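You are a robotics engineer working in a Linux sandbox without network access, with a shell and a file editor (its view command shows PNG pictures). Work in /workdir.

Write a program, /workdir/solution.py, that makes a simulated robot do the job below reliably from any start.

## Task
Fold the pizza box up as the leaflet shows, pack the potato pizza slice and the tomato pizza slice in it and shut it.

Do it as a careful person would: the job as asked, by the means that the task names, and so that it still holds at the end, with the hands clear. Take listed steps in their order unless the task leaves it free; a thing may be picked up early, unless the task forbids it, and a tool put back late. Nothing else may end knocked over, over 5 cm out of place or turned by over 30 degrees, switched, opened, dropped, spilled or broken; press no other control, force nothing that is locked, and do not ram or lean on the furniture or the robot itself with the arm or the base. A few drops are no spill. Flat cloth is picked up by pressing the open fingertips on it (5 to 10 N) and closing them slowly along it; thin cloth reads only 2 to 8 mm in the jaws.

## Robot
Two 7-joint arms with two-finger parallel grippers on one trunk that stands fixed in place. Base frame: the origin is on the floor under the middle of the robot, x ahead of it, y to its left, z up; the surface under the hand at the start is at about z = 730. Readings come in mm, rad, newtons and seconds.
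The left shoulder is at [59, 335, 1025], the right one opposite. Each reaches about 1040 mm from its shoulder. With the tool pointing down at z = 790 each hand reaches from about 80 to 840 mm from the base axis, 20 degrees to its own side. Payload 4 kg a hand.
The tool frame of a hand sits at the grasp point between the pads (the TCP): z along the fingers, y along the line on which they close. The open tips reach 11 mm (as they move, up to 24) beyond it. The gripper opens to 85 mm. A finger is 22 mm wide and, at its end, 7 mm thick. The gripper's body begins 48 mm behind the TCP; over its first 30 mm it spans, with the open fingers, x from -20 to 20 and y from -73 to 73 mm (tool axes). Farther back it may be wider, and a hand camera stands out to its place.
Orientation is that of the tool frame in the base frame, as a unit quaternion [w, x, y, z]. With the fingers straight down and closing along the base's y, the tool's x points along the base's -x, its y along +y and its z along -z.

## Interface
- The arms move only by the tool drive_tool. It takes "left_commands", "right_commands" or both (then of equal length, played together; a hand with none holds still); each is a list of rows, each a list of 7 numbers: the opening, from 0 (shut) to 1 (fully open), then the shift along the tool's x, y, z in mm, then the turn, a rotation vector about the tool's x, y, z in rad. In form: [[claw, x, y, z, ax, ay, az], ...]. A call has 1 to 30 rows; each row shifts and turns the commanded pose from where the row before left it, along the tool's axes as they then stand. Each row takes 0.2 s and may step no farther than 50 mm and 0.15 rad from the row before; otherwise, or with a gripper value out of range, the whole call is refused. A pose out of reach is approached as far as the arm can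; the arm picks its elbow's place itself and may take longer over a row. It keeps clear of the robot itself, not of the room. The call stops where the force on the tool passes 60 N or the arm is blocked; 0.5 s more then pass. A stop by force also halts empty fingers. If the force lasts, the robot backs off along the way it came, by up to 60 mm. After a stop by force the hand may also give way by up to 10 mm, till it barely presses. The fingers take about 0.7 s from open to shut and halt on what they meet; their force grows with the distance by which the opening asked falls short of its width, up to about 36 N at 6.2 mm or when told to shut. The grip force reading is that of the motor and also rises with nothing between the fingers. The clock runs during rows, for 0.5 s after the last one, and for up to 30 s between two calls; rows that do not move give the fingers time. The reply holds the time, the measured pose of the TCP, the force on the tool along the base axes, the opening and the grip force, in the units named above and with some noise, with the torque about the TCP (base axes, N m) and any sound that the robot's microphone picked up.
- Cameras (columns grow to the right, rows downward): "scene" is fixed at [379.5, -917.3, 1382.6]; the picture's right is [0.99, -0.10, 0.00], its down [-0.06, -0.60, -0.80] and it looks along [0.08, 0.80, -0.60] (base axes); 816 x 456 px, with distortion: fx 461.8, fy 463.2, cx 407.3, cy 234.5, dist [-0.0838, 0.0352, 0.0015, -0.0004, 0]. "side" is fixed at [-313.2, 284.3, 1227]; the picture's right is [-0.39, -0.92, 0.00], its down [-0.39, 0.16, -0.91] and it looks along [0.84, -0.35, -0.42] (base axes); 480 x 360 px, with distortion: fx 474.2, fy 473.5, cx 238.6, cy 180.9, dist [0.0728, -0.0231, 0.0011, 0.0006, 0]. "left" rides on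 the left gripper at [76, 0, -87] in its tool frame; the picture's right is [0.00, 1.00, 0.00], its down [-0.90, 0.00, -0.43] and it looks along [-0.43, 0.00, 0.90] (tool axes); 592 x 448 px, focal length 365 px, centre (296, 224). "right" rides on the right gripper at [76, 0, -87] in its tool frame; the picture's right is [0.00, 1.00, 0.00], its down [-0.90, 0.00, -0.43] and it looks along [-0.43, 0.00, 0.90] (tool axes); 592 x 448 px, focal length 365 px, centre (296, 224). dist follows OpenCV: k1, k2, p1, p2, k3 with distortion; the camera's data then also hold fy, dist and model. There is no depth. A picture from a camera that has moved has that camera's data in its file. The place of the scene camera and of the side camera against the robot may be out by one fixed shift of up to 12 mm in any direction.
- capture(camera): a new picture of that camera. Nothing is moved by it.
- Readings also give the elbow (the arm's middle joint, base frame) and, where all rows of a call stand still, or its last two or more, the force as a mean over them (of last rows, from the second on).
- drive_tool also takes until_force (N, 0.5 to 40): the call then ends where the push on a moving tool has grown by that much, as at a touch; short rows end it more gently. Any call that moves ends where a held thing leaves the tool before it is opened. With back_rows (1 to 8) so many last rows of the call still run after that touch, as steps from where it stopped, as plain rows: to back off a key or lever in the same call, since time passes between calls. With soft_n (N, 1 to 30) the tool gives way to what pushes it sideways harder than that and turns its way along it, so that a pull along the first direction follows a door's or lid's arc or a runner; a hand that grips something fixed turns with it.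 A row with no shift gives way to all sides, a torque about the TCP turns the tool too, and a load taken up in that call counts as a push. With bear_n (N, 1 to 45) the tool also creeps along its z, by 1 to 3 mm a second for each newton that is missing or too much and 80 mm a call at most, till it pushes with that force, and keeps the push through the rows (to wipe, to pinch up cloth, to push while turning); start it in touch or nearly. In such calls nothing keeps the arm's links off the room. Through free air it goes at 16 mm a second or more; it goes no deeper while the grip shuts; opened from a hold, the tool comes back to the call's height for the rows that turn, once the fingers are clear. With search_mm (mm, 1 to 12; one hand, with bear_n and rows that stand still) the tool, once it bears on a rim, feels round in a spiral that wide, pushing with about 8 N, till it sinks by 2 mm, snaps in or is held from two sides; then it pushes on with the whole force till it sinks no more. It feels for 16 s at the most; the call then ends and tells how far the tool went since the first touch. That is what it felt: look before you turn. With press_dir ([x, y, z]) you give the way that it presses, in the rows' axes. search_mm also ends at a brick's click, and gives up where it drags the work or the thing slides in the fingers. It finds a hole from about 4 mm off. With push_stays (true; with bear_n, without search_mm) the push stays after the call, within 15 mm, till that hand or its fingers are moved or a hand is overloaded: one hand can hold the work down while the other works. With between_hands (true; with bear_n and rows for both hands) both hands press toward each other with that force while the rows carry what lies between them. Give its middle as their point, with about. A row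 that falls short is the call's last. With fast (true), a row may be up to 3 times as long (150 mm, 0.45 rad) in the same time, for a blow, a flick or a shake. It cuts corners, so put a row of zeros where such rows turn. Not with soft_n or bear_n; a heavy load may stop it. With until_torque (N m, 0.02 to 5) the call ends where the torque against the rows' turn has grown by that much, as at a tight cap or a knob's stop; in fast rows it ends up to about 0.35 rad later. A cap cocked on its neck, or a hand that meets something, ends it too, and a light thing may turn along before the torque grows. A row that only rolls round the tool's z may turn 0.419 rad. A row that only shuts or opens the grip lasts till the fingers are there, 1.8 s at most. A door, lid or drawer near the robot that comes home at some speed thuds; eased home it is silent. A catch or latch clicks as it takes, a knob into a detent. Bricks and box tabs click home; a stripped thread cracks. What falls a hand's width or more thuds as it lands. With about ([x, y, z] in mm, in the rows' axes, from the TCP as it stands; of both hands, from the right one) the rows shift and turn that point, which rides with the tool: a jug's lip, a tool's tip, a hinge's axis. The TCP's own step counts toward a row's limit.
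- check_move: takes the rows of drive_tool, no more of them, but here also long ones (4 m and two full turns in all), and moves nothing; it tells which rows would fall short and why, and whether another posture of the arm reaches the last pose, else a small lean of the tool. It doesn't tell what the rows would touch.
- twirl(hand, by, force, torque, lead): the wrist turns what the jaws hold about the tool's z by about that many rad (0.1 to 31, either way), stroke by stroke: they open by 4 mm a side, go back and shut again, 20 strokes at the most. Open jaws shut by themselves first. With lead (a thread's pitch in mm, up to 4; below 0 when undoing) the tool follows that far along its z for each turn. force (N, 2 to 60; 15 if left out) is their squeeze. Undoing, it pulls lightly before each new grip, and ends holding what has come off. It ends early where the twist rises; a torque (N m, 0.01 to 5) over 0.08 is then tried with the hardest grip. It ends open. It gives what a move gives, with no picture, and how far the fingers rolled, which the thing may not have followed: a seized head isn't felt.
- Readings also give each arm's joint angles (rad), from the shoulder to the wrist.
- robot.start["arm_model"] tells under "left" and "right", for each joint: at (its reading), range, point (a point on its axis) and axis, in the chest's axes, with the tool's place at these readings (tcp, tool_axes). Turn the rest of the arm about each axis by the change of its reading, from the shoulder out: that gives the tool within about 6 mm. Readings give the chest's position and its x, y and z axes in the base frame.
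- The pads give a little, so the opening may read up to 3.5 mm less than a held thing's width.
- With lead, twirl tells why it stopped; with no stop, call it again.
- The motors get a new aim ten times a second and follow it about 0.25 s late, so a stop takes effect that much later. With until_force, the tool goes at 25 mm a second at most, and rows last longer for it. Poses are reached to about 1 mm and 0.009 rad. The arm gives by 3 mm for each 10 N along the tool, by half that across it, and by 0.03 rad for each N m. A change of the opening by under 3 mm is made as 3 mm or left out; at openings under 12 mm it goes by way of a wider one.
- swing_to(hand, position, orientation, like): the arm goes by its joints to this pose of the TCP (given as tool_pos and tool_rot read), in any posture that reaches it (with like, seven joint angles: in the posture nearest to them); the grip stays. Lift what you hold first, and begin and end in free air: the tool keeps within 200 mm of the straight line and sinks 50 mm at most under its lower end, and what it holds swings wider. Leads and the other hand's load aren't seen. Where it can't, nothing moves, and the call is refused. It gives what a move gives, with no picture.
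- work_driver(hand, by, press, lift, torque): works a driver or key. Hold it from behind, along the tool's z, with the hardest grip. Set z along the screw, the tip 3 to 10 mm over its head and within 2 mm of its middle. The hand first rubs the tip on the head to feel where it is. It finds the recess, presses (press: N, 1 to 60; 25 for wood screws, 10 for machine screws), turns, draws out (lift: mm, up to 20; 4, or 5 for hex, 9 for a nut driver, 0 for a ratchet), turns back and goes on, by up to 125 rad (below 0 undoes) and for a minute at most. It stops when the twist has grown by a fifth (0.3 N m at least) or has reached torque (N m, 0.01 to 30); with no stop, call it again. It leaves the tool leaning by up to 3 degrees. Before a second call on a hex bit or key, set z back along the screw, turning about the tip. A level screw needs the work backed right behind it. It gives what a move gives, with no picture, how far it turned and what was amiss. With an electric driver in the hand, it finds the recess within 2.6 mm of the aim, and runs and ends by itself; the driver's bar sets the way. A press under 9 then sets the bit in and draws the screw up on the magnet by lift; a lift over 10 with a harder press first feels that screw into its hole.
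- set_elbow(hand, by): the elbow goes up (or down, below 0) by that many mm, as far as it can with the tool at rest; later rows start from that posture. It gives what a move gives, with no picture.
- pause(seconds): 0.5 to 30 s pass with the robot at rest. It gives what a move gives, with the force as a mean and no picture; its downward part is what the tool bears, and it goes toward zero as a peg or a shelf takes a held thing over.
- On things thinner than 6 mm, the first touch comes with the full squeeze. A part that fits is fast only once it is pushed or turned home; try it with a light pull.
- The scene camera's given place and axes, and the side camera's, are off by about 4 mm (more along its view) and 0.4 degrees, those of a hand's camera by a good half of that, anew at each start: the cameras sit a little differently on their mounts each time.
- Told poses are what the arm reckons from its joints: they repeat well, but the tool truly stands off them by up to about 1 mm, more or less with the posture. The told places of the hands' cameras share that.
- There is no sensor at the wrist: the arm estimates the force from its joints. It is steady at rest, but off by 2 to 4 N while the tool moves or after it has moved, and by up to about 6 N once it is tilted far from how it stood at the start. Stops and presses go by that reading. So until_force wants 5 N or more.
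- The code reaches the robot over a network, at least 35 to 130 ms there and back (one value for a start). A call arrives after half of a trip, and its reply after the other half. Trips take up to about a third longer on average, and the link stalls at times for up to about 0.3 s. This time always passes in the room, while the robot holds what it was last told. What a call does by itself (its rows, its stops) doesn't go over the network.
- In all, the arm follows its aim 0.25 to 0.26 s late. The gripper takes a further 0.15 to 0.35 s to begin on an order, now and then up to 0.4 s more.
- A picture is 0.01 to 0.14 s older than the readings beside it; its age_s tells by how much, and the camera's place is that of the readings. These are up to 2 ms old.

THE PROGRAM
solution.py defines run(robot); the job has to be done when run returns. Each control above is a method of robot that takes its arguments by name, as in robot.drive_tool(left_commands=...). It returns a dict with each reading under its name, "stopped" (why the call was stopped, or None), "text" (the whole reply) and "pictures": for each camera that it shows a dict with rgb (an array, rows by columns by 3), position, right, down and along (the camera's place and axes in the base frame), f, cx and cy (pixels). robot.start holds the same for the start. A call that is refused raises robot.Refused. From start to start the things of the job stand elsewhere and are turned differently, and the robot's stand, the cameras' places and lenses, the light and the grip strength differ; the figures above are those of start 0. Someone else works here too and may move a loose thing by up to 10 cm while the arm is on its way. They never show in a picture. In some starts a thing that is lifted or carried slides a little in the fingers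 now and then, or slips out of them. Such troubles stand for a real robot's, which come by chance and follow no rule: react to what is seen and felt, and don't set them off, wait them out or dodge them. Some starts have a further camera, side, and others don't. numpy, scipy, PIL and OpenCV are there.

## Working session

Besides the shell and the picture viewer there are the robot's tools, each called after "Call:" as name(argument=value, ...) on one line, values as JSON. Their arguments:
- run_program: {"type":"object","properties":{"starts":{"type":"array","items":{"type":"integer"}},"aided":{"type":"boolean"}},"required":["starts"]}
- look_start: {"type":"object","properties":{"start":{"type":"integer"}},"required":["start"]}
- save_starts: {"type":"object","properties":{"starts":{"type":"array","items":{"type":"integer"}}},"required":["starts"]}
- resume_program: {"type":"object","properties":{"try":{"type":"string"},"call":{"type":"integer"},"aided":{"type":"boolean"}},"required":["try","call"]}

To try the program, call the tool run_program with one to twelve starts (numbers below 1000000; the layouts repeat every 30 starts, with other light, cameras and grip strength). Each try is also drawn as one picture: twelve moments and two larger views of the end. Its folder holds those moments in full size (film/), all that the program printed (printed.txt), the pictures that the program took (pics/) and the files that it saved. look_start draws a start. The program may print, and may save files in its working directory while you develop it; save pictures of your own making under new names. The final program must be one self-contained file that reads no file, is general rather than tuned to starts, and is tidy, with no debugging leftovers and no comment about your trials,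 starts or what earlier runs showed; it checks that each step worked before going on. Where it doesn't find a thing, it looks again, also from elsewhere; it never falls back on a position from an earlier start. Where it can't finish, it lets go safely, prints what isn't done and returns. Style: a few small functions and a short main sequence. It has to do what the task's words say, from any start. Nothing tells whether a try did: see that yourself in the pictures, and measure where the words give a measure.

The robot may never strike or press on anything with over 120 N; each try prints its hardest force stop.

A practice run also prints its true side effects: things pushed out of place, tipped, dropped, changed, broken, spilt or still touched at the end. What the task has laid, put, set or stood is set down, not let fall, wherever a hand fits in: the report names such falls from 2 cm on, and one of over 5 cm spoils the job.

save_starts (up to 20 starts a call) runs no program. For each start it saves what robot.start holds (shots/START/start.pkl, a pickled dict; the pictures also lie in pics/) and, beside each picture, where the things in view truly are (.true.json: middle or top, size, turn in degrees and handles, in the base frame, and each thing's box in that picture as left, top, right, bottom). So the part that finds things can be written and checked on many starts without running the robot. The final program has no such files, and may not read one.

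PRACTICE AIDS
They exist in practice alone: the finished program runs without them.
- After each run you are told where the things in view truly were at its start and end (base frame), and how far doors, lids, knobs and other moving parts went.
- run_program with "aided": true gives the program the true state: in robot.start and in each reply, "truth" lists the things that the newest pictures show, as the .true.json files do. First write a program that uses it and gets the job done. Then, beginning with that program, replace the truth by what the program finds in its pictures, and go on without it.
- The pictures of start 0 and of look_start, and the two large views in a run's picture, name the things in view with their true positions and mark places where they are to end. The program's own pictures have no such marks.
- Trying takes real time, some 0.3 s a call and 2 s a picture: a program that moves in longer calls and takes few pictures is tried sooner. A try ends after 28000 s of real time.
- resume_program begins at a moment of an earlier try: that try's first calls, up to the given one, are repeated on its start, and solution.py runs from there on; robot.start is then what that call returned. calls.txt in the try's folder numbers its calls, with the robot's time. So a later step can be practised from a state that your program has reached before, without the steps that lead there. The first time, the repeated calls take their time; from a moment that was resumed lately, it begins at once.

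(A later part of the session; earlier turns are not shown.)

```bash
cd /workdir && cat src/c_motion.py src/c2_look.py
```

```text
# ---------------------------------------------------------------- motion

GIVE = 0.5  # mm that an arm yields for each newton


def rows_between(start, end, step):
    """The rows of a straight move between two waypoints (TCP, tool axes, opening)."""
    (position, axes, _), (target, target_axes, width) = start, end
    spin = Rotation.from_matrix(axes.T @ target_axes).as_rotvec()
    count = int(max(np.linalg.norm(target - position) / step, np.linalg.norm(spin) / 0.14)) + 1
    shift, spin = (target - position) / count @ axes, spin / count
    return [[float(value) for value in
             (width / 85, *Rotation.from_rotvec(-i * spin).apply(shift), *spin)]
            for i in range(count)]


class Hands:
    """Both arms, with the waypoints that they were last sent to and their cameras' mounts."""

    def __init__(self, robot):
        self.robot, self.reading = robot, dict(robot.start)
        self.mount = {hand: np.zeros(8) for hand in END}
        self.aim = {hand: (*self.pose(hand), min(85.0, self.width(hand))) for hand in END}
        self.pressing, self.heard = set(), ""

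    def pose(self, hand):
        w, x, y, z = self.reading[hand + "_tool_rot"]
        return (vec(*self.reading[hand + "_tool_pos"]) + vec(*self.mount[hand][6:], 0),
                Rotation.from_quat([x, y, z, w]).as_matrix())

    def width(self, hand):
        return self.reading[hand + "_grip_width"]

    def grip(self, hand):
        return self.reading[hand + "_gripper_force"]

    def force(self, hand):
        return vec(*self.reading[hand + "_contact_force"])

    def lag(self, hand):
        """How far the hand is held back from where it was sent."""
        return self.pose(hand)[0] - self.aim[hand][0]

    def note(self, reply):
        self.reading.update(reply)
        self.heard += "".join(re.findall("heard.*", reply["text"]))

    def sync(self, hand, loaded=False):
        """Take the hand's aim from its measured pose."""
        position, axes = self.pose(hand)
        if loaded and np.linalg.norm(self.force(hand)) > 7:
            position = position - GIVE * self.force(hand)
        self.aim[hand] = (position, axes, self.aim[hand][2])

    def play(self, rows):
        """Play both hands' rows together; the number of the row at which they ended early, or 0."""
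        self.pressing -= set(rows)
        count = max(map(len, rows.values()))
        rows = {hand: own + [own[-1][:1] + [0.0] * 6] * (count - len(own))
                for hand, own in rows.items()}
        for first in range(0, count, 30):
            self.note(self.robot.drive_tool(
                **{hand + "_commands": own[first:first + 30] for hand, own in rows.items()}))
            if self.reading["stopped"] or "out of reach" in self.reading["text"]:
                row = re.search(r"row (\d+)", self.reading["text"])
                return first + (int(row.group(1)) if row else 1)
        return 0

    def move(self, paths, step=40.0, carrying=False):
        """Lead the hands through their waypoints; one that is out of reach is left out."""
        for _ in range(8):
            rows, ends = {hand: [] for hand in paths}, {hand: [] for hand in paths}
            for hand, path in paths.items():
                for waypoint in path:
                    rows[hand] += rows_between(self.aim[hand], waypoint, step)
                    ends[hand].append(len(rows[hand]))
                    self.aim[hand] = waypoint
            row = self.play(rows)
            if not row:
                return
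            held = {hand: [self.aim[hand]] for hand in END if hand not in self.pressing}
            for hand in held:
                self.sync(hand, loaded=True)
            reason, text = self.reading["stopped"], self.reading["text"]
            if reason and (carrying or "left the tool" not in reason):
                raise Blocked(reason)
            for hand, path in paths.items():
                held[hand] = [point for point, end in zip(path, ends[hand]) if end >= row] or path[-1:]
                if hand + " hand out of reach" in text:
                    held[hand] = held[hand][1:] or [self.aim[hand]]
            paths = held
        raise Blocked("the hands do not get through")

    def travel(self, paths, step=40.0):
        """A move that ends in free air."""
        self.move(paths, step)
        for hand in paths:
            self.sync(hand)

    def press(self, hand, force, shift=(0, 0, 0)):
        """Bear down with the shut fingers, and go on doing so until this hand is moved."""
        axes = self.aim[hand][1]
        rows = [[0.0, *(vec(*shift) @ axes).tolist(), 0.0, 0.0, 0.0]] + [[0.0] * 7] * 5
        self.note(self.robot.drive_tool(**{hand + "_commands": rows}, bear_n=force, push_stays=True,
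                                        press_dir=(-Z @ axes).tolist()))
        self.sync(hand, loaded=True)
        self.pressing.add(hand)

    def look(self, hand):
        picture = self.robot.capture(camera=hand)["pictures"][hand]
        return View(picture, self.mount[hand], self.width(hand))


# ---------------------------------------------------------------- looking and making room

POSTURE = {L: [-0.1, 0.3, -0.6, 1.45, 0.2, 1.45, 2.6], R: [-0.55, 0.4, -1.1, 1.5, 0.35, 1.45, 2.6]}
SHOULDER = {L: vec(59, 335, 1025), R: vec(59, -335, 1025)}


def sweeps(hands):
    """Sets of views of the whole table from high up, each set from other places."""
    table = Box(470, -90, 180)
    for hand in END:
        position, axes, _ = hands.aim[hand]
        hands.travel({hand: [(vec(*position[:2], max(position[2], 1060)), axes, 0)]})
    for spread in (260, 180, 330):
        views = []
        for hand in END:
            position = table.at((0, END[hand] * spread, 326), upright(0))[0]
            with suppress(hands.robot.Refused):
                hands.note(hands.robot.swing_to(hand=hand, position=position.tolist(),
                                                orientation=[0, 0, 1, 0], like=POSTURE[hand]))
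            hands.sync(hand)
        for azimuth in (0, 90, 180, 270):
            hands.travel({hand: [table.at((0, END[hand] * spread, 326), upright(-END[hand] * azimuth))]
                          for hand in END})
            views += [hands.look(hand) for hand in END]
        yield views


def survey(hands, box):
    """Search the table for the box; the box and the views that show it."""
    for views in sweeps(hands):
        found, support = find_box(box, views)
        if support > 150:
            return found, views
    raise Trouble("the box is nowhere to be seen")


def go_to_view(hands, box):
    """Take both hands up over the box's two ends, their wrists unwound."""
    lid_up = box["back"] + box["lid"] > 15
    paths = {}
    for hand, tip in (L, (0, -110, 200)), (R, (0, 200, 370) if lid_up else (0, 130, 200)):
        position, axes, width = hands.aim[hand]
        wound = wrap(END[hand] * (box["yaw"] - azimuth_of(axes)) - 135) + 135
        paths[hand] = [(position + up * Z, axes, width) for up in (15, 25, 60) if position[2] < TABLE + 60]
        paths[hand] += [box.at(tip, upright(-END[hand] * angle))
                        for angle in (90, 180, 270) if angle == 270 or wound < angle - 30]
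    hands.travel(paths)


def inspect(hands, box, guesses=({},)):
    """Look at the box and fit its place and folds; search the table if it is not there."""
    for limit in 0.06, 0.2:
        go_to_view(hands, box.changed(guesses[0]))
        views = [hands.look(hand) for hand in END]
        seen = best_fit(box, views, guesses)
        if np.mean([view.misfit(seen) for view in views]) < limit:
            return seen
        box = survey(hands, box)[0]
    raise Trouble("the box does not look as it should")


def calibrate(hands, box):
    """Fit the cameras' mounts to views of the flat blank from three sides."""
    views = []
    for quarter in (2, 1, 0):
        hands.travel({hand: [box.at((0, y, 190), upright(90 * END[hand] * (1 + part)))
                             for part in ((1, 2) if quarter == 2 else (quarter,))]
                      for hand, y in ((L, -140), (R, 170))})
        views += [hands.look(hand) for hand in END]
    box = fit_box(box, views, {"x": 10, "y": 10, "yaw": 5}, calibrate=True)[0]
    for hand in END:
        hands.sync(hand)
    return box


# For each stage: the wrists' outermost places, and the room (x, y, radius) that the hands need.
TRAY_STAGE = ([(L, (50, -25, 340)), (L, (-80, -120, 340)), (L, (0, -110, 530)),
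               (R, (70, 183, 345)), (R, (80, 120, 340)), (R, (-213, -30, 336))],
              [(0, -215, 55), (147, -25, 22), (-147, 25, 30), (-125, 126, 30), (-125, -126, 30)])
LID_STAGE = ([(L, (-37, -58, 330)), (L, (0, -110, 530)), (R, (237, 390, 390)),
              (R, (-265, 425, 420)), (R, (0, 590, 300))],
             [(0, -100, 40), (0, 370, 25), (-124, 250, 40)])


def placed_points(places, points):
    """Box points for many places (x, y, yaw) of the box at once, as base-frame (x, y)."""
    cosine, sine = cs(places[:, 2:])
    x, y = np.array(points, float).T[:2]
    return np.dstack([places[:, :1] + cosine * x - sine * y, places[:, 1:2] + sine * x + cosine * y])


def plan_place(box, free, stage):
    """The best place for this stage that the box can be slid to in a straight line."""
    wrists, rooms = stage
    passable = free.copy()
    passable[:np.argmax(free.sum(axis=1) > 120) + 2] = 1  # the box may overhang the near edge
    rim = edge_points(box.moved(0, 0, 0))[0][::3]

    def clearance(places, points, cells=free):
        room = cv2.distanceTransform(cells, cv2.DIST_L2, 5) * CELL
        return sample(room, map_cells(placed_points(places, points)))

    now = box.place()
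    places = np.vstack([now, np.mgrid[360:521:10, -340:-19:10, 150:211:5].reshape(3, -1).T])
    places[:, 2] = now[2] + wrap(places[:, 2] - now[2])
    cost = np.maximum(0, 18 - clearance(places, rim).min(axis=1)) ** 2 * 4
    cost += np.sum(np.maximum(0, np.array(rooms)[:, 2] - clearance(places, rooms)) ** 2, axis=1) * 4
    for hand, wrist in wrists:
        flat = np.linalg.norm(placed_points(places, [wrist])[:, 0] - SHOULDER[hand][:2], axis=1)
        reach = np.hypot(flat, TABLE + wrist[2] - SHOULDER[hand][2])
        cost += np.maximum(0, np.maximum(280 - reach, reach - 690)) ** 2
    cost += 1.5 * wrap(places[:, 2] - 176) ** 2
    cost[1:] += 150 + 0.5 * np.linalg.norm((places[1:] - now) * (1, 1, 4), axis=1)
    least = min(clearance(places[:1], rim, passable).min(), 10) - 2
    return next(place for place in places[np.argsort(cost)]
                if clearance(np.linspace(now, place, 12), rim, passable).min() >= least)


def slide(hands, box, place):
    """Press on floor and lid and slide the box over the table."""
    def fingers(box, up):
        return {L: box.at((0, -35, up + 3), leant(L, 20)), R: box.at((-45, 215, up), leant(R))}

    def paths(stages):
        return {hand: [fingers(*stage)[hand] for stage in stages] for hand in END}

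    target = box.moved(*place)
    hands.travel(paths([(box, 110), (box, 7)]))
    hands.move(paths([(box, -2.5)]), 4)
    count = int(np.linalg.norm((place - box.place()) * (1, 1, 4)) / 10) + 2
    hands.move(paths([(box.moved(*on), -2.5) for on in np.linspace(box.place(), place, count)]), 15)
    hands.move({hand: [(position - hands.lag(hand) * (1, 1, 0), axes, width)]
                for hand, (position, axes, width) in hands.aim.items()}, 5)
    hands.travel(paths([(target, 2), (target, 8), (target, 90)]))
    return target


def make_room(hands, box, free, stage):
    """Slide the box to where this stage is best done; it lags behind the fingers, so repeat."""
    place = plan_place(box, free, stage)
    for leeway in 7, 7, 12, 18, 24:
        goal = vec(*place[:2], box["yaw"] + wrap(place[2] - box["yaw"]))
        if np.all(np.abs(goal - box.place()) < leeway * vec(1, 1, 0.5)):
            break
        try:
            box = slide(hands, box, goal)
        except Blocked:
            back_off(hands)
        box = inspect(hands, box)
    return box
```

```bash
cd /workdir && cat src/d_steps.py
```

```text
# ---------------------------------------------------------------- folding

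def anchor(hands, box, hand, y, lean=30, force=26, brace=(0, 0, 0)):
    """Hold the floor down with one hand's shut fingers, leant away from the other hand.

    brace is a shift that sets the arm against the push that is to come.
    """
    def at(up):
        return box.at((0, y, up), leant(hand, lean))

    hands.travel({hand: [at(90), at(13)]})
    hands.move({hand: [at(2)]}, 5)
    hands.press(hand, force, box.frame()[1] @ brace)


def edge_finger(box, hinge, outward, azimuth):
    """Waypoints for the side of the shut fingers, by its distance out from a hinge and its height."""
    axes = upright(azimuth)
    return lambda out, up: box.at(vec(*hinge, 0) + out * outward + up * Z, axes, 0, -11 * outward @ axes)


def pry(hands, hand, finger, length, force, angles):
    """Press the fingers on a flat panel's edge with this force and lift the edge by friction."""
    outward = finger(1, 0)[0] - finger(0, 0)[0]
    idle = hands.force(hand)
    preload = 0.6 * force
    hands.move({hand: [finger(length + 8, -1.5)] * 3 + [finger(length - preload, -1.5)]}, 4.5)
    hands.move({hand: [finger(length - preload, 2.5)]}, 2.5)
    preload += np.clip(GIVE * (force - (hands.force(hand) - idle) @ outward), -2, 0.25 * force)
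    hands.move({hand: [finger(*((length - preload * min(1, 1.5 - angle / 60)) * cs(angle) + (0, 1)))
                       for angle in angles]}, 12)


def lift_wall(hands, hand, finger, length):
    """Give a short flat panel a first bend, so that its edge stays off the table."""
    hands.travel({hand: [finger(length + 10, 80), finger(length + 10, 4)]})
    pry(hands, hand, finger, length, 17, (3, 3, *range(6, 34, 3), 38, 44, 50, 54))
    hands.travel({hand: [finger(length - 4, 28), finger(length + 14, 22)]}, 15)


def push_over(hands, hand, finger, length, top):
    """Push a bent panel over with a finger; it springs back to a good half of top."""
    def arc(angles, radius, drop):
        return [finger(*(radius * cs(angle) - (0, drop))) for angle in angles]

    hands.travel({hand: [finger(length + 14, 22)]})
    hands.move({hand: [finger(length + 12, 1), finger(length + 1, 1)]
                + arc((16, 24, 32, 42, 55), length - 5, 5)
                + arc((70, 85, 100, 115, 130, 142) + (top,) * 4, length - 10, 2)}, 15)
    hands.travel({hand: arc((130, 100, 75), length - 6, 0)
                  + [finger(30, 45), finger(30, 100)]}, 25)


def raise_side(hands, box, sx):
    """Pry a side up in line with the anchoring hand, then push it over beside that hand."""
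    hand = L if sx > 0 else R
    azimuths = (180,) if hand == L else (180, 270, 0)
    in_line, beside = (edge_finger(box, (sx * 86.5, y * END[hand]), sx * X, azimuths[-1])
                       for y in (-25, 25))
    anchor(hands, box, OTHER[hand], -25 * END[hand], 35, 32, 3.5 * sx * X)
    hands.travel({hand: [box.at((sx * 140, 25 * END[hand], 150), upright(azimuth))
                         for azimuth in azimuths]})
    if box["side", sx] < 9:
        lift_wall(hands, hand, in_line, 50)
    push_over(hands, hand, beside, 50, 148)


def fold_ears(hands, box, hand):
    """Sweep ears round with a finger, then squeeze each against its side to set the crease."""
    sy = END[hand]
    anchor(hands, box, OTHER[hand], -30 * sy)
    for sx in (sx for sx in (1, -1) if box["ear", sx, sy] < 55):
        def at(out, along, width=0, up=23):
            return box.at((sx * (86.5 + out), sy * (88.3 + along), up),
                          upright(90 * sy, 10 * sy, -sx * max(out, 0) / 4), width)

        hands.travel({hand: [at(40, 38, 0, 85), at(40, 38)]})
        hands.move({hand: [at(10, 40), at(-8, 38), at(-22, 30), at(-20, 24, 25), at(-10, 18, 50),
                           at(-7, 12, 60), at(-7, -28, 60), at(-7, -28, 60)]
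                    + [at(-7, -28, 16)] * 10}, 12)
        hands.travel({hand: [at(-7, -28, 60)] * 4 + [at(-7, -5, 60, 35), at(-7, 10, 60, 80)]}, 20)


def crease_inner_wall(hands, box):
    """Bend the inner wall up, which gives the fingers a hold on the front wall."""
    def on_top(up, along=0):
        return box.at((0, -146 + along, up), leant(R, 42), 0, (11, 0, 0))

    finger = edge_finger(box, (0, -148), -Y, 270)
    hands.travel({L: [finger(90, 170)]})
    if box["inner"] < 9:
        hands.travel({R: [on_top(110, 40), on_top(70), on_top(8)]})
        hands.move({R: [on_top(-1)]}, 4.5)
        hands.press(R, 28, box.frame()[1] @ (0, -3, 0))
        lift_wall(hands, L, finger, 47.8)
        hands.travel({R: [on_top(20, 10), on_top(90, 40)]})
    anchor(hands, box, R, 35)
    push_over(hands, L, finger, 47.8, 153)


def front_finger(box, point, width, lean):
    """The left hand's outer fingertip at a point given outward and up from the front crease."""
    return box.at((0, -91.5 - point[0], point[1]), upright(0, -lean), width, (0, width / 2, 0))


def behind_front(angle, radius=43):
    return vec(0, CARD / 2) + radius * cs(angle) + CARD / 2 * cs(angle - 90)


def raise_front_wall(hands, box):
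    """Wedge a finger under the front wall and bring the wall upright between the open jaws."""
    def at(point, width, lean):
        return front_finger(box, point, width, lean)

    hands.travel({L: [box.at((0, -170, 170), upright(azimuth)) for azimuth in (180, 90)]
                  + [at((95, 110), 60, 10), at((95, 35), 60, 35)]})
    anchor(hands, box, R, 35)
    if box["front"] < 15:
        hands.travel({L: [at((80, 20), 60, 40), at((66, 6), 60, 40)]}, 25)
        hands.move({L: [at(54 * cs(6), 60, 40)]}, 5)
        hands.move({L: [at(54 * cs(angle), 61, 40) for angle in (12, 18, 25, 32, 40, 50, 60, 68)]
                    + [at(56 * cs(angle), 65, 40) for angle in (50, 35)]}, 15)
    hands.move({L: [at((68, 25), 70, 40), at((56, 12), 70, 40)]
                + [at(behind_front(angle), width, lean) for angle, width, lean in (
                    (20, 70, 42), (32, 70, 46), (45, 68, 50), (55, 66, 52), (68, 65, 53),
                    (82, 65, 53), (84, 42, 53), (84, 42, 53), (84, 42, 53), (84, 42, 53))]}, 15)


def roll_inner_wall(hands, box):
    """Roll the inner wall down over the ears, while the right hand holds the sides upright."""
    def jaws(front, outer_radius, inner, inner_radius):
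        outer = behind_front(front + 4, outer_radius)
        gap = outer - (behind_front(inner, inner_radius) + 56.5 * cs(front))
        return front_finger(box, outer, np.hypot(*gap), np.degrees(np.arctan2(-gap[1], gap[0])))

    def on_ears(width, up):
        return box.at((0, 90, up), leant(R), width)

    hands.move({L: [jaws(80, 43, 160, 37)] + [jaws(80, 43, 176, 37)] * 3}, 15)
    hands.move({R: [box.at((0, 36, 12), leant(R, 30))]}, 4)
    hands.travel({R: [box.at((0, 45, 70), leant(R, 20))] + [on_ears(85, 80)] * 3 + [on_ears(85, 68)]})
    hands.move({R: [on_ears(*stage) for stage in (
        (85, 60), (82, 56), (76, 52), (70, 48), (66, 44), (66, 38), (66, 32))]})
    hands.move({L: [jaws(80, 43, angle, 37) for angle in (180, 180, 192, 192)]
                + [jaws(82, 40, 202, 36)] * 2 + [jaws(82, 37, 214, 35)] * 2
                + [front_finger(box, point, width, 0) for point, width in (
                    ((5, 32), 26), ((4, 28), 20), ((2, 24), 12), ((2, 24), 12))]}, 15)
    if np.linalg.norm(hands.lag(L)) > 16:
        raise Blocked("the inner wall is caught")


def seat_tabs(hands, box):
    """Squeeze the double wall together and press on its top until the tabs click home."""
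    def astride(inward, up, width, lean=15):
        return box.at((0, -91.5 + inward, up), upright(0, 0, lean), width)

    def on_top(up, along=-87):
        return box.at((-50, along, up), upright(90, 10, -30))

    hands.move({L: [astride(6, 30, 20, 0)] * 3 + [astride(8, 22, 20, 5), astride(8, 14, 20)]}, 5)
    hands.move({L: [astride(4, 14, 0)] * 7 + [astride(4, 14, 18)] * 4 + [astride(4, 9, 18)] * 2
                + [astride(3.5, 9, 0)] * 7})
    hands.travel({R: [box.at((0, 90, 80), leant(R), 66), on_top(90, 20), on_top(85), on_top(68)]}, 25)
    hands.move({L: [astride(3.5, 9, 9)] * 5})
    hands.heard = ""
    for up in (54, 48, 44, 40, 36):
        hands.move({R: [on_top(up)]}, 2)
        if hands.heard.count("click") >= 2:
            break
    hands.move({L: [astride(3.5, 9, 40)] * 5})
    hands.travel({R: [on_top(90), box.at((-20, 60, 150), leant(R, 10))]}, 20)
    hands.travel({L: [astride(3.5, 100, 40, 5)]})
    return hands.heard.count("click") >= 2


def on_lid(back, lid, along, off=0.0):
    """A point along the lid from its crease and off its inner face, as (y, z) of the box."""
    return (vec(91.5, CARD / 2) + 50.5 * cs(back) + along * cs(back + lid)
            + off * cs(back + lid + 90))


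def raise_back_wall(hands, box):
    """Pry the lid up, take it by its flap and swing the back wall up against the ears."""
    def under(point, width):
        return box.at((0, 142 + point[0], point[1]), upright(180, 50), width, (0, width / 2, 0))

    def swung(angle, width=0, radius=238):
        return box.at((0, *(vec(91.5, CARD / 2) + radius * cs(angle))),
                      upright(180, np.clip(84 - angle, -16, 45)), width, (0, width / 2, 0))

    finger = edge_finger(box, (0, 142), Y, 90)
    hands.travel({R: [finger(225, 200)]})
    anchor(hands, box, L, 25, 33)
    if box["back"] + box["lid"] < 7:
        hands.travel({R: [finger(225, 4)]})
        pry(hands, R, finger, 215, 7.5, (0.5, 1, 2, 4, *range(7, 46, 3)))
        hands.travel({R: [finger(*(213 * cs(35))), finger(*(222 * cs(25))), finger(240, 90)]}, 25)
    hands.travel({R: [box.at((0, 380, 130), upright(135, 25), 85), under((250, 60), 85),
                      under((225, 10), 85)]}, 25)
    hands.move({R: [under((195, 10), 85)] + [under(193 * cs(angle), 85) for angle in (10, 18, 26, 32)]
                + [under(193 * cs(32), width) for width in (70, 56, 42, 28, 14) + (0,) * 6]}, 25)
    if hands.width(R) > 1:
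        hands.move({R: [swung(angle) for angle in (30, *range(40, 101, 10), 106) + (110,) * 12]}, 20)
        hands.move({R: [swung(100), swung(98, 40), swung(95, 80)]
                    + [swung(angle, 80) for angle in (95, 85, 75, 65, 55)]}, 30)
    hands.travel({R: [swung(55, 80, 310)]}, 30)


def fold_wing(hands, box, sx):
    """Pinch a wing from the lid's free end and twist it far over."""
    along, normal = (vec(0, *cs(box["back"] + box["lid"] + angle)) for angle in (0, 90))
    crease = vec(sx * 82, *on_lid(box["back"], box["lid"], 134))

    def at(angle, width, away=0):
        radial = cs(angle) @ [sx * X, normal]
        wrist = cs(22) @ [along, radial]
        return box.at(crease + 31 * radial + away * wrist, pointing(-wrist, radial), width)

    way_in = [at(75, 80, 90), at(30, 80, 48), at(0, 80, 38)]
    hands.travel({R: [box.at((0, 250, 330), upright(azimuth), 80) for azimuth in (180, 270)] + way_in})
    anchor(hands, box, L, 0, 33, 18)
    hands.move({R: [at(0, 80)] + [at(0, 0)] * 7}, 25)
    if hands.width(R) > 1:
        hands.move({R: [at(angle, 0) for angle in np.linspace(0, 146, 21)] + [at(146, 0)] * 15})
        hands.move({R: [at(angle, 0) for angle in np.linspace(146, 88, 9)] + [at(88, 30)] * 4})
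        hands.travel({R: [at(88, 30, 110)]})
    else:
        hands.travel({R: [at(0, 80)] * 4 + way_in[::-1]})


def fold_flap(hands, box):
    """Pinch the flap and twist it over, the lid giving way so that the wrist stays in reach."""
    def at(angle, width, radius=14, give=0.0):
        back, lid = box["back"] - 18 * give, box["lid"] - 6 * give
        point = on_lid(back, lid, 173) + radius * cs(back + lid + angle)
        return box.at((0, *point), upright(180, 90 - back - lid - angle), width)

    hands.travel({R: [box.at((0, 260, 330), upright(135), 70), at(0, 70, 80)]})
    anchor(hands, box, L, 0, 33, 18)
    hands.move({R: [at(0, 70)] + [at(0, 0)] * 7}, 25)
    hands.move({R: [at(110 * part, 0, give=part) for part in np.linspace(0, 1, 13)]
                + [at(110, 0, give=1)] * 10})
    hands.move({R: [at(angle, 0, give=0.3) for angle in (95, 80, 60)] + [at(60, 40, give=0.3)] * 4})
    hands.travel({R: [at(60, 40, 100, 0.3)]})


def pusher(box, point, lean, width=0):
    """The right hand's front fingertip at a point (y, z) of the box."""
    return box.at((0, *point), upright(180, lean), width, (0, -max(width / 2, 6.5), 0))


def straddle(box, lid):
    """The right hand with one finger on the lid and the other behind the back wall."""
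    point = on_lid(90, lid, 60, -CARD / 2)
    gap = vec(93.5, 29) - point
    return pusher(box, point, np.degrees(np.arctan2(-gap[1], gap[0])), np.hypot(*gap))


def rake(box, *point):
    """The inner edge of the left hand's parted fingertips at a point (y, z) of the box."""
    return box.at((0, *point), leant(L, 25), 40, (-11, 0, 0))


def lower_lid(hands, box):
    """Push the lid forward with the right hand while the left keeps the box from sliding."""
    push = partial(pusher, box)
    start = box["back"], box["lid"], 160
    hands.travel({L: [rake(box, -105, 110), rake(box, -105, 42)],
                  R: [box.at((0, 310, 300), upright(135)), push((320, 190), 25),
                      push(on_lid(*start, -30), 35)]})
    hands.move({L: [rake(box, -93.5, 42)], R: [push(on_lid(*start, -8), 35)]}, 15)
    stages = (45, 20, 160), (60, 24, 150), (75, 28, 130), (85, 35, 100), (88, 48, 75), (90, 60, 60)
    hands.move({R: [push(on_lid(*stage, -CARD / 2), 35) for stage in stages]}, 10)
    point = on_lid(*stages[-1], -CARD / 2)
    hands.move({R: [push(point, 25, width) for width in (0, 20, 40, 60, 80)]
                + [push(point, 35, 80), push(point, 44, 80), straddle(box, 60)]})
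    hands.move({R: [straddle(box, 66)]}, 5)


def tuck_flap(hands, box):
    """The left hand steers the flap in behind the front wall as the right brings the lid down."""
    def lid_angle():
        (position, axes), width = hands.pose(R), hands.width(R)
        origin, frame = box.frame()
        _, y, z = (position + axes @ (0, -width / 2, tip_reach(width)) - origin) @ frame
        return np.degrees(np.arctan2(91.5 - y, z - 53.1))

    def on_flap(lid, flap):
        heading = 90 + lid + flap
        return rake(box, *(on_lid(90, lid, 173) + 24 * cs(heading) + CARD / 2 * cs(heading - 90)))

    hands.travel({L: [rake(box, -125, 45), rake(box, -125, 105)]})
    hands.move({L: [on_flap(lid_angle(), flap) for flap in (55, 70, 85, 100, 108)]}, 6)
    for aim in range(69, 97, 3):
        if lid_angle() < 82:
            hands.move({L: [on_flap(min(lid_angle() + 3, 79), 108)], R: [straddle(box, aim)]}, 15)
    hands.travel({L: [rake(box, -125, 64), rake(box, -125, 115)]}, 15)


def shut_lid(hands, box):
    """Bring the lid down with its flap inside, unless it is so already, and press it home."""
    if box["lid"] < 68:
        lower_lid(hands, box)
        tuck_flap(hands, box)
    hands.travel({L: [rake(box, -55, 125), rake(box, -55, 80)]})
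    hands.move({L: [rake(box, -55, 55)]}, 3)
    if box["lid"] < 68:
        hands.travel({R: [pusher(box, (32, 75), 25, 80), pusher(box, (50, 150), 25, 80)]}, 15)
    hands.travel({L: [rake(box, -55, 66), rake(box, -55, 130)]}, 12)
```

```bash
cd /workdir && cat src/e_slices.py src/f_main.py; cat dev.py build rep.py sm; cat x1.py x3.py
```

```text
# ---------------------------------------------------------------- seeing the slices

SLICE = vec(130, 52)
TOPPING = vec(116, 48)
ON_TABLE, ON_BOARD = 22.0, 34.0  # heights of a slice's topping
FINE = 2.0
PATCH = 80.0
SURE = 0.36  # the least score that counts as a match of a slice's pattern


def grid(middle, top, radius, heading=0.0):
    """A square grid of base-frame points at this height over the table."""
    steps = np.arange(-radius, radius + 1, FINE)
    offsets = np.dstack(np.meshgrid(steps, steps, [0.0], indexing="ij"))
    return vec(*middle, TABLE + top) + offsets @ turn(Z, heading).T


def oblong(size):
    return (np.abs(grid((0, 0), 0, PATCH)[..., :2]) <= size / 2).all(axis=2)


def sauce(view, points):
    return sample((view.red > 2.0).astype(np.float32), view.project(points))


def potato(view, points):
    """One for pale yellow, minus one for the darker board round it."""
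    dim = view.green < 0.65 * cv2.dilate(view.green, np.ones((25, 25)))
    pale = (view.red > 0.3) & (view.red < 1.3) & (view.blue < 0) & ~dim
    board = (view.red > 1.3) | (dim & (view.red > 0.3))
    return sample(pale - board.astype(np.float32), view.project(points))


def detail(view, points):
    """The fine pattern of light and dark, whatever the lighting."""
    scale = view.focal / max(view.camera()[0][2] - points[0, 0, 2], 50)
    shade = sample(cv2.GaussianBlur(view.shade, (0, 0), scale), view.project(points))
    return np.tanh((shade - cv2.GaussianBlur(shade, (0, 0), 2.5)) / 0.06)


def from_above(views, feature, points):
    clear = [sample(view.clear.astype(np.float32), view.project(points)) for view in views]
    return (sum(part * feature(view, points) for part, view in zip(clear, views))
            / np.maximum(sum(clear), 1))


def match(views, feature, stencil, middle, radius, tops=(ON_BOARD,)):
    """The best score of a stencil near middle, and its place as (x, y, top, heading)."""
    best = (-np.inf, None)
    for top in tops:
        points = grid(middle, top, radius)
        image = from_above(views, feature, points)
        for heading in range(0, 360, 3):
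            turned = cv2.warpAffine(stencil, cv2.getRotationMatrix2D((PATCH / FINE,) * 2, heading, 1),
                                    stencil.shape)
            score = cv2.filter2D(image, -1, turned, borderType=cv2.BORDER_CONSTANT)
            cell = np.unravel_index(score.argmax(), score.shape)
            if score[cell] > best[0]:
                best = (score[cell], vec(*points[cell][:2], top, heading))
    return best


class Slice:
    """A slice, found on the board by its colour and known by its pattern from then on."""

    def __init__(self, views, colour, middle, radius):
        inside, band = oblong(TOPPING), oblong(TOPPING + 20) & ~oblong(TOPPING)
        stencil = inside / inside.sum() - band / band.sum()
        middle = match(views, colour, stencil, middle, radius)[1][:2]
        (self.score, self.place), view = max(
            ((match([view], colour, stencil, middle, 90), view) for view in views),
            key=lambda found: found[0][0])
        pattern = from_above([view], detail, grid(self.place[:2], ON_BOARD, PATCH, self.place[3]))
        pattern = (pattern - pattern[oblong(SLICE).any(axis=1)].mean(axis=0)) * oblong(SLICE - 2)
        self.pattern = pattern / (np.sum(pattern ** 2) + 1)

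    def find(self, views, radius, tops=np.arange(ON_TABLE, 80, 6)):
        score, place = match(views, detail, self.pattern, self.place[:2], radius, tops)
        if score > SURE:
            self.place = place
        return score > SURE

    def corners(self, box):
        """The corners of its top in the box frame."""
        origin, frame = box.frame()
        outline = np.array([(*(SLICE / 2 * (a, b)), 0) for a in (1, -1) for b in (1, -1)])
        return (outline @ turn(Z, self.place[3]).T + self.place[:3] + TABLE * Z - origin) @ frame


def find_slices(hands, views):
    """The potato slice and the tomato slice, which lie side by side on their board."""
    for views in chain([views], sweeps(hands)):
        red = Slice(views, sauce, (500, 0), 600)
        yellow = Slice(views, potato, red.place[:2], 160)
        if red.score > 0.3 and yellow.score > 0.8:
            return yellow, red
    raise Trouble("the slices are nowhere to be seen")


# ---------------------------------------------------------------- packing

ROOMY = 68.0  # an opening that clears a slice
SNUG = 46.0  # an opening that holds a slice and leaves no dent
BITE = 13.0  # how far the fingertips reach down a slice's sides
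CARRY = 76.0


def over(point, azimuth, up, width):
    """The left hand's fingertips over a point, the wrist leant a little to the camera's side."""
    return Box(*point[:2], azimuth).at((0, 0, up), upright(0, 0, 10), width)


def facing(heading):
    """The azimuth along a slice that keeps the left wrist well inside its range."""
    return 300 + (heading - 300) % 180


def holding(hands):
    return hands.grip(L) > 0.5


def locate(hands, piece):
    """Look for a slice from above where it was last known to be, else all over the table."""
    def from_near():
        hands.travel({L: [over(piece.place, facing(piece.place[3]), 190, ROOMY)]})
        return piece.find([hands.look(L)], 240)

    if not from_near() and not any(piece.find(views, 600, (ON_TABLE, ON_BOARD)) and from_near()
                                   for views in sweeps(hands)):
        raise Trouble("a slice is nowhere to be seen")


def pick(hands, piece):
    """Close in on a slice, see that it is still there, and lift it; whether it is held."""
    expected, azimuth = piece.place, facing(piece.place[3])
    hands.travel({L: [over(expected, azimuth, up, ROOMY) for up in (130, expected[2] + 26)]})
    if not piece.find([hands.look(L)], 110) or np.linalg.norm((piece.place - expected)[:2]) > 20:
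        return False
    piece.place[3] = azimuth + wrap(piece.place[3] - azimuth, 180)
    top, at = piece.place[2], partial(over, piece.place, piece.place[3])
    hands.move({L: [at(top + 12, ROOMY), at(top - BITE, ROOMY)]}, 12)
    for width in SNUG + 7, SNUG + 3.5, SNUG:
        hands.move({L: [at(top - BITE, width)] * 5})
    hands.travel({L: [at(up, SNUG) for up in (top, max(CARRY, top + 10))]}, 15)
    return holding(hands)


def set_down(hands, place):
    """Lower the held slice to a place (x, y, top, heading), let go of it and lift the hand."""
    top, at = place[2], partial(over, place, place[3])
    hands.travel({L: [at(max(CARRY, top + 10), SNUG)]}, 25)
    for up in (top + 5, top - BITE + 5, top - BITE):
        if holding(hands):
            with suppress(Blocked):
                hands.move({L: [at(up, SNUG)]}, 8, carrying=True)
    position, axes, _ = hands.aim[L]
    hands.travel({L: [(position, axes, 57)] * 3 + [at(CARRY, 57), at(130, 57)]}, 20)


def watch(hands, box):
    """The box as the right hand's camera shows it now, or None."""
    view = hands.look(R)
    for guess in (lambda: box, lambda: find_box(box, [view])[0]):
        seen = best_fit(guess(), [view], [{}])
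        if view.misfit(seen) < 0.06:
            return box if np.linalg.norm((seen.place() - box.place()) * (1, 1, 2)) < 8 else seen
    return None


def carry(hands, box, piece, side):
    """Bring the held slice to its half of the box, following the box if it has been moved."""
    for _ in range(3):
        slot, azimuth = placed_points(box.place()[None], [(35 * side, 3)])[0, 0], box["yaw"] + 270
        hands.travel({L: [over(slot, azimuth, CARRY, SNUG)]}, 25)
        seen = watch(hands, box)
        if seen is box:
            piece.place = vec(*slot, CARD + ON_TABLE, azimuth)
            return
        box = seen or box


def lies_in(box, piece, side):
    """Whether a slice lies flat in its half of the box, clear of where the lid's edges go."""
    corners = piece.corners(box) * (side, 1, 1)
    return np.all(corners > (-4, -78, 0)) and np.all(corners < (78, 88, 32))


def pack(hands, box, piece, side):
    for _ in range(6):
        locate(hands, piece)
        if lies_in(box, piece, side):
            return box
        try:
            if pick(hands, piece):
                carry(hands, box, piece, side)
        except Blocked:
            back_off(hands)
        if holding(hands):
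            set_down(hands, piece.place)
        box = inspect(hands, box)
    raise Trouble("a slice does not stay in the box")


# ---------------------------------------------------------------- the job

def back_off(hands):
    """Loosen any pinch and lift both hands straight up."""
    for hand in END:
        position, axes, width = hands.aim[hand]
        if 1 < hands.width(hand) < 30:
            width = hands.width(hand) + 20
        above = vec(*position[:2], max(position[2] + 60, TABLE + 190))
        try:
            hands.travel({hand: [(position, axes, width)] * 3 + [(above, axes, width)]}, 20)
        except Blocked:
            pass


def ensure(hands, box, what, action, done, guesses):
    """Repeat a step until a look at the box shows that it has worked."""
    for _ in range(4):
        if done(box):
            break
        try:
            action(hands, box)
        except Blocked:
            back_off(hands)
        box = inspect(hands, box, guesses)
    if not done(box):
        raise Trouble(what)
    return box


def angles(name, *values):
    return [{name: value} for value in values]


def fold_tray(hands, box):
    for sx in (1, -1):
        box = ensure(hands, box, "a side is not up", partial(raise_side, sx=sx),
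                     lambda box: box["side", sx] > 60, angles(("side", sx), 73, 50, 30, 15, 0))
    for hand in (R, L):
        near, far = (("ear", sx, END[hand]) for sx in (1, -1))
        box = ensure(hands, box, "an ear is not folded in", partial(fold_ears, hand=hand),
                     lambda box: min(box[near], box[far]) >= 55,
                     [{near: a, far: b} for a in (86, 40, 0) for b in (86, 40, 0)])
    box = ensure(hands, box, "the inner wall is not creased", crease_inner_wall,
                 lambda box: box["inner"] > 60, angles("inner", 76, 50, 30, 14, 0))
    locked = {"front": 90, "top": 85, "inner": 95, ("side", 1): 89, ("side", -1): 89}
    return ensure(hands, box, "the front wall is not locked", fold_front,
                  lambda box: box["front"] > 80,
                  [locked] + [{"front": a, "top": b} for a in (8, 30, 52) for b in (0, 30)])


def fold_front(hands, box):
    raise_front_wall(hands, box)
    roll_inner_wall(hands, box)
    seat_tabs(hands, box)


def fold_lid(hands, box):
    box = ensure(hands, box, "the back wall is not raised", raise_back_wall,
                 lambda box: box["back"] > 25,
                 [{"back": a, "lid": b, "flap": 0} for a, b in ((38, 16), (22, 16), (5, 12), (0, 0))])
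    for sx in (-1, 1):
        box = ensure(hands, box, "a wing of the lid is not folded", partial(fold_wing, sx=sx),
                     lambda box: box["wing", sx] > 68, angles(("wing", sx), 80, 60, 30, 0))
    return ensure(hands, box, "the lid's flap is not folded", fold_flap,
                  lambda box: box["flap"] > 42,
                  [{"flap": a, "back": b, "lid": 15} for a in (59, 30, -5) for b in (27, 38)])


def shut(hands, box):
    closed = {"back": 90, "lid": 91, "flap": 92, ("wing", 1): 89, ("wing", -1): 89}
    return ensure(hands, box, "the lid does not stay shut", shut_lid,
                  lambda box: box["back"] + box["lid"] > 171,
                  [closed, {"back": 86, "lid": 78, "flap": -6}]
                  + [{"back": a, "lid": b} for a, b in ((88, 75), (60, 50), (45, 35), (32, 16))])


def run(robot):
    hands = Hands(robot)
    todo = ["fold the tray", "fold the lid", "pack the potato slice", "pack the tomato slice",
            "shut the box"]
    try:
        box, views = survey(hands, Box(0, 0, 0))
        free = table_map(views)[0] | footprint(box, 10)
        slices = find_slices(hands, views)
        box = fold_tray(hands, calibrate(hands, make_room(hands, box, free, TRAY_STAGE)))
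        todo.pop(0)
        box = fold_lid(hands, make_room(hands, box, free, LID_STAGE))
        todo.pop(0)
        for piece, side in zip(slices, (1, -1)):
            box = pack(hands, box, piece, side)
            todo.pop(0)
        shut(hands, box)
    except (Trouble, robot.Refused) as trouble:
        back_off(hands)
        print(f"Stopped: {trouble}. Not done: {', '.join(todo)}.")


# ================================================================ dev wrapper
import pickle as _pk, sys as _sys, time as _tm, glob as _gl, traceback as _tb
_LOG=open('log.txt','w'); _T={}; _ANG={}; _S={'box':None,'pics':[],'t0':_tm.time(),'saved':{},'free':None}
def _say(*a): print(*a,file=_LOG,flush=True)
_SH={'left side':('side',-1),'right side':('side',1),'left front ear':('ear',-1,-1),'right front ear':('ear',1,-1),'left back ear':('ear',-1,1),'right back ear':('ear',1,1),'front wall':'front','wall top':'top','inner wall':'inner','back wall':'back','lid':'lid','left lid wing':('wing',-1),'right lid wing':('wing',1),'lid flap':'flap'}
def _nm(k): return k if isinstance(k,str) else k[0][0]+''.join('+' if v>0 else '-' for v in k[1:])
def _upd(r):
    for t in r.get('truth') or []: _T[t['name']]=t
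def _tbox():
    if 'pizza box' not in _T: return None
    t=_T['pizza box']; return Box(*t['centre'][:2],t['yaw']%360).changed({v:_T['pizza box '+k]['now'] for k,v in _SH.items() if 'pizza box '+k in _T})
_f=lambda v: ','.join(f'{x:.0f}' for x in v)
def _state():
    t=_tbox(); b=_S['box']
    if t is None or b is None: return ''
    o=_f(b.frame()[1].T[:2]@(t.frame()[0]-b.frame()[0]))+f",{wrap(t['yaw']-b['yaw']):.0f}"+(f" tilt{_T['pizza box']['tilt']}" if _T['pizza box']['tilt'] else '')
    for k in _SH.values():
        if abs(t[k]-_ANG.get(k,0))>1.9: o+=f" {_nm(k)}={t[k]:.0f}"; _ANG[k]=t[k]
    return o
class _Robot:
    def __init__(s,r): s._r=r; s.start=r.start; s.Refused=r.Refused; _upd(r.start); s.n=0
    def __getattr__(s,name):
        def call(**kw):
            r=getattr(s._r,name)(**kw); _upd(r); s.n+=1
            extra=[l for l in r['text'].split('\n') if not l.startswith(('clock','left_','right_','chest','left joints','right joints','stops so far','left joints','right joints'))]
            if name=='capture':
                P=r['pictures'][kw['camera']]; H=_S['hands']; h=kw['camera']
                _S['pics'].append(dict({k:v for k,v in P.items() if k!='rgb'},png=cv2.imencode('.png',P['rgb'][...,::-1])[1],hand=h,width=H.width(h) if h in END else 0,mount=H.mount[h].copy() if h in END else None,truth=dict(_T),box=_S['box'].state if _S['box'] else None,clock=H.reading['clock'],by=_sys._getframe(2).f_code.co_name,tool=H.pose(h) if h in END else None))
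            elif extra: _say('   !',*[e.split('; the commanded')[0].replace('out of reach, approached as far as the arm can','OOR').replace('(1 is at the shoulder)','') for e in extra])
            return r
        return call
_move=Hands.move
def _logged(s,paths,step=40.0,**kw):
    fr=_sys._getframe(1)
    if fr.f_code.co_name=='travel': fr=fr.f_back
    try: return _move(s,paths,step,**kw)
    finally:
        b=_S['box'] or Box(0,0,0); c,B=b.frame(); o=f"[{s.reading['clock']:.0f}] {fr.f_code.co_name[:9]}:{fr.f_lineno-fr.f_code.co_firstlineno}"
        for h in paths:
            p,A=s.pose(h); o+=f" {h[0].upper()}({_f(B.T@(p+A[:,2]*tip_reach(s.width(h))-c))})"
            e=B.T@s.lag(h)
            if np.linalg.norm(e)>2.2: o+=f" e({_f(e)}) F({_f(B.T@vec(*s.reading[h+'_contact_force']))})"
            if s.width(h)>0.5: o+=f" w{s.width(h):.1f}"
            if 40<s.width(h)<60: o+=f" g{s.reading[h+'_gripper_force']:.1f}"
            if abs(s.reading[h+'_joint angles'][6])>2.9: o+=f" J7 {s.reading[h+'_joint angles'][6]:.2f}"
        _say(o,'|',_state())
Hands.move=_logged
_press=Hands.press
def _press2(s,h,*a): _press(s,h,*a); _say(f"   press {h} F({_f(s.force(h))})")
Hands.press=_press2
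_init=Hands.__init__
def _init2(s,robot): _init(s,robot); _S['hands']=s
Hands.__init__=_init2
_fit=fit_box
def fit_box(*a,**k):
    r=_fit(*a,**k); _S['support']=r[1]; return r
def _wrap(name):
    f=globals()[name]
    def g(*a,**k):
        r=f(*a,**k); b=r[0] if isinstance(r,tuple) else r; _S['box']=b; t=_tbox(); H=_S['hands']
        if name=='survey' and _S['free'] is None: _S['free']=table_map(r[1])[0]|footprint(b,10)
        _say(f"== {name} call {H.robot.n} pic {len(_S['pics'])} real {_tm.time()-_S['t0']:.0f} at {_f(b.place())} sup {_S['support']} err {_state()} ::",*[f"{_nm(q)}={b[q]:.0f}"+(f"/{t[q]:.0f}" if t else '') for q in PANELS if abs(b[q])>3 or (t and abs(t[q])>3)],'j7',*[round(H.reading[h+'_joint angles'][6],1) for h in END])
        _S['saved'][H.reading['clock'],H.robot.n]=dict(key=_key(H.reading),box=b.state,mount={h:m.copy() for h,m in H.mount.items()},free=_S['free'],slices=[dict(vars(q)) for q in _S.get('slices',())],opening={h:H.aim[h][2] for h in END})
        _pk.dump(_S['saved'],open('state.pkl','wb'))
        return r
    globals()[name]=g
def _key(r): return vec(r['clock']/4,*r['left_tool_pos'],*r['right_tool_pos'])
for _n in ('survey','inspect','calibrate'): _wrap(_n)
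_SN=('potato pizza slice','tomato pizza slice')
def _serr(q):
    n=_SN[_S['slices'].index(q)]; o=f"{n[:3]} at {_f(q.place)}"; t=_T.get(n)
    if not t: return o
    a=t['yaw']+90; d=(q.place[:2]-t['centre'][:2])@turn(Z,a)[:2,:2]
    return o+f" err {_f([*d,q.place[2]+730-t['foot_top_z'][1],wrap(q.place[3]-a,180)])}"+(f" TILT {t['tilt']}" if t['tilt'] else '')
_fs=find_slices
def find_slices(*a):
    r=_S['slices']=_fs(*a); _say('== slices',*[f"{q.score:.2f} "+_serr(q) for q in r]); return r
_match=match
def match(*a,**k):
    r=_match(*a,**k); _S['score']=r[0]; return r
_find=Slice.find
def _find2(s,*a,**k):
    r=_find(s,*a,**k); _say(f"== find pic {len(_S['pics'])} call {_S['hands'].robot.n} {_S['score']:.2f}",_serr(s)); return r
Slice.find=_find2
_watch=watch
def watch(H,b):
    r=_watch(H,b); _say('== watch','same' if r is b else r and _f(r.place())); return r
_run=run
def run(robot):
    robot=_Robot(robot)
    try:
        if robot.start['clock']>0.01:
            k=_key(robot.start)
            for f in sorted(_gl.glob('/workdir/runs/*/state.pkl'))[::-1]:
                d=min(_pk.load(open(f,'rb')).values(),key=lambda d:np.abs(d['key']-k).max() if isinstance(d,dict) else 1e9)
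                if isinstance(d,dict) and np.abs(d['key']-k).max()<1.5: break
            else: raise SystemExit('NO STATE')
            H=Hands(robot); H.mount=d['mount']; b=Box(0,0,0).changed(d['box']); _S['box']=b; _S['free']=d['free']; _say('resumed',f)
            for h in END: H.aim[h]=(*H.aim[h][:2],d['opening'][h])
            _S['slices']=[Slice.__new__(Slice) for q in d['slices']]
            for q,v in zip(_S['slices'],d['slices']): vars(q).update(v)
            resume(H,b,d['free'],_S['slices'])
        else: _run(robot)
    except Exception: _say(_tb.format_exc()); raise
    finally:
        _pk.dump(_S['pics'],open('views.pkl','wb'))
        if _tbox(): _say('END',' '.join(f"{_nm(k)}={_tbox()[k]:.0f}" for k in _SH.values()))
#!/bin/bash
cd /workdir; cat src/a_base.py src/b_vision.py src/c_motion.py src/c2_look.py src/d_steps.py $(ls src/e_*.py 2>/dev/null) src/f_main.py > core.py
if [ "$1" = final ]; then cp core.py solution.py; else cat core.py dev.py $1 > solution.py; fi
python3 -c "import ast;ast.parse(open('solution.py').read())"; python3 -m pyflakes core.py 2>/dev/null; wc -l core.py
class F:
    def __init__(s,n): s.p=f'/workdir/src/{n}.py'; s.s=open(s.p).read()
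    def __call__(s,a,b):
        assert s.s.count(a)==1,(s.s.count(a),a); s.s=s.s.replace(a,b); open(s.p,'w').write(s.s)
    def fn(s,name,text):
        "replace a top-level function"
        import re
        m=re.search(rf'^def {name}\(.*?(?=^\n\n\S|\Z)',s.s,re.S|re.M); assert m,name
        s.s=s.s[:m.start()]+text.strip('\n')+'\n'+s.s[m.end():]; open(s.p,'w').write(s.s)
#!/bin/bash
# short summary of runs
for d in runs/$1*; do echo "## $d $(cat $d/printed.txt | head -3)"; python3 - $d <<'P'
import sys,re
out=[];last=''
for l in open(sys.argv[1]+'/log.txt'):
    l=l.rstrip()
    m=re.match(r'\[(\d+)\] (\w+):',l)
    if m:
        n=m.group(2)
        if n in ('slide','raise_sid','fold_ears','crease_in','raise_fro','roll_inne','seat_tabs','raise_bac','fold_wing','fold_flap','pick','set_down','lower_lid','tuck_flap','shut_lid','back_off','sweeps','lift_wall','pry') and n!=last: out.append(n[:7]); last=n
        j=re.search(r'(\w)\([^|]*J7 (\S+)',l)
        if j and abs(float(j.group(2)))>3.02: out.append('J7')
    elif l.startswith('== inspect') or l.startswith('== calib'):
        m=re.search(r'call (\d+).* err (\S+)',l); out.append(f'<{m.group(1)}>'); last=''
        bad=[t for t in re.findall(r'(\S+)=(-?\d+)/(-?\d+)',l.split('::')[1]) if abs(int(t[1])-int(t[2]))>9]
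        e=[abs(int(v)) for v in m.group(2).split(',')]
        if bad or max(e)>3: out.append('{'+m.group(2)+' '+' '.join(f'{a}={b}/{c}' for a,b,c in bad)+'}')
    elif l.startswith('== find'): out.append('f'+re.sub(r'.*call \d+ (\S+) (\w+) at \S+ err',r'\1',l).replace(' ',':'))
    elif l.startswith('== watch') and 'same' not in l: out.append(l)
    elif l.startswith('   !'):
        if 'left the tool' in l: out.append('!h')
        elif 'heard' in l and 'stopped' not in l and 'OOR' not in l: out.append('('+l.split('heard: ')[1]+')')
        else: out.append('!!'+l[5:110])
    elif l.startswith(('END','Trace','  File')) or 'Error' in l: out.append('\n'+l)
print(' '.join(out))
P
done
def resume(H,box,free,slices):
    for piece, side in zip(slices, (1, -1)):
        box = pack(H, box, piece, side)
    shut(H,box)
import json as _js
def _which(robot):
    t={q['name']:q for q in robot.start['truth']}['potato pizza slice']
    best=None
    for s in range(30):
        d=_js.load(open(f'/workdir/shots/{s}/pics/000_scene.true.json'))
        q=[q for q in (d if isinstance(d,list) else d['things']) if q['name']=='potato pizza slice'][0]
        e=np.linalg.norm(np.subtract(q['centre'],t['centre']))
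        if best is None or e<best[0]: best=(e,s)
    return best[1]
PLAN={11:(15,[52,48.5,45.3,42.1]),2:(21,[52,48.5,45.3,42.1]),1:(21,[52,48.5,45.3,42.1,38.9]),13:(21,[52,48.5,45.3,42.1,38.9,35.7]),20:(15,[52,48.5,45.3,42.1]),3:(15,[52,48.5]),5:(21,[52,48.5]),9:(15,[43])}
def _run(robot):
    H=Hands(robot); s=_which(robot); z,ws=PLAN[s]; _say('start',s,z,ws)
    t=_T['potato pizza slice']; p=vec(*t['centre'][:2],34,t['yaw']+90); az=facing(p[3])
    pos=vec(470,200,1056)
    H.note(robot.swing_to(hand=L,position=pos.tolist(),orientation=[0,0,1,0],like=POSTURE[L])); H.sync(L)
    H.travel({L:[over((470,200),a,300,68) for a in np.linspace(180,az,5)[1:]]})
    at=partial(over,p,az)
    H.travel({L:[at(190,68),at(60,68)]})
    H.move({L:[at(46,68),at(z,68)]},12)
    H.move({L:[at(z,w) for w in (62,56)]})
    def st(tag):
        r=H.reading; _say(f"  {tag} w{H.width(L):.1f} g{H.grip(L):.1f}",_T['potato pizza slice']['centre'],_T['potato pizza slice']['size'],_T['potato pizza slice']['tilt'])
    for w in ws:
        r=robot.drive_tool(left_commands=[[w/85,0,0,0,0,0,0]]*3); H.note(r); st(f'ask {w}')
        H.note(robot.pause(seconds=1)); st('   pause')
        H.aim[L]=(*H.aim[L][:2],w)
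    H.travel({L:[at(34,w),at(76,w)]},15); st('lifted')
    H.note(robot.pause(seconds=2)); st('   pause')
    H.move({L:[at(z,w)]},8); st('down')
    H.travel({L:[at(z,57)]*3+[at(130,57)]},20); st('end')
```

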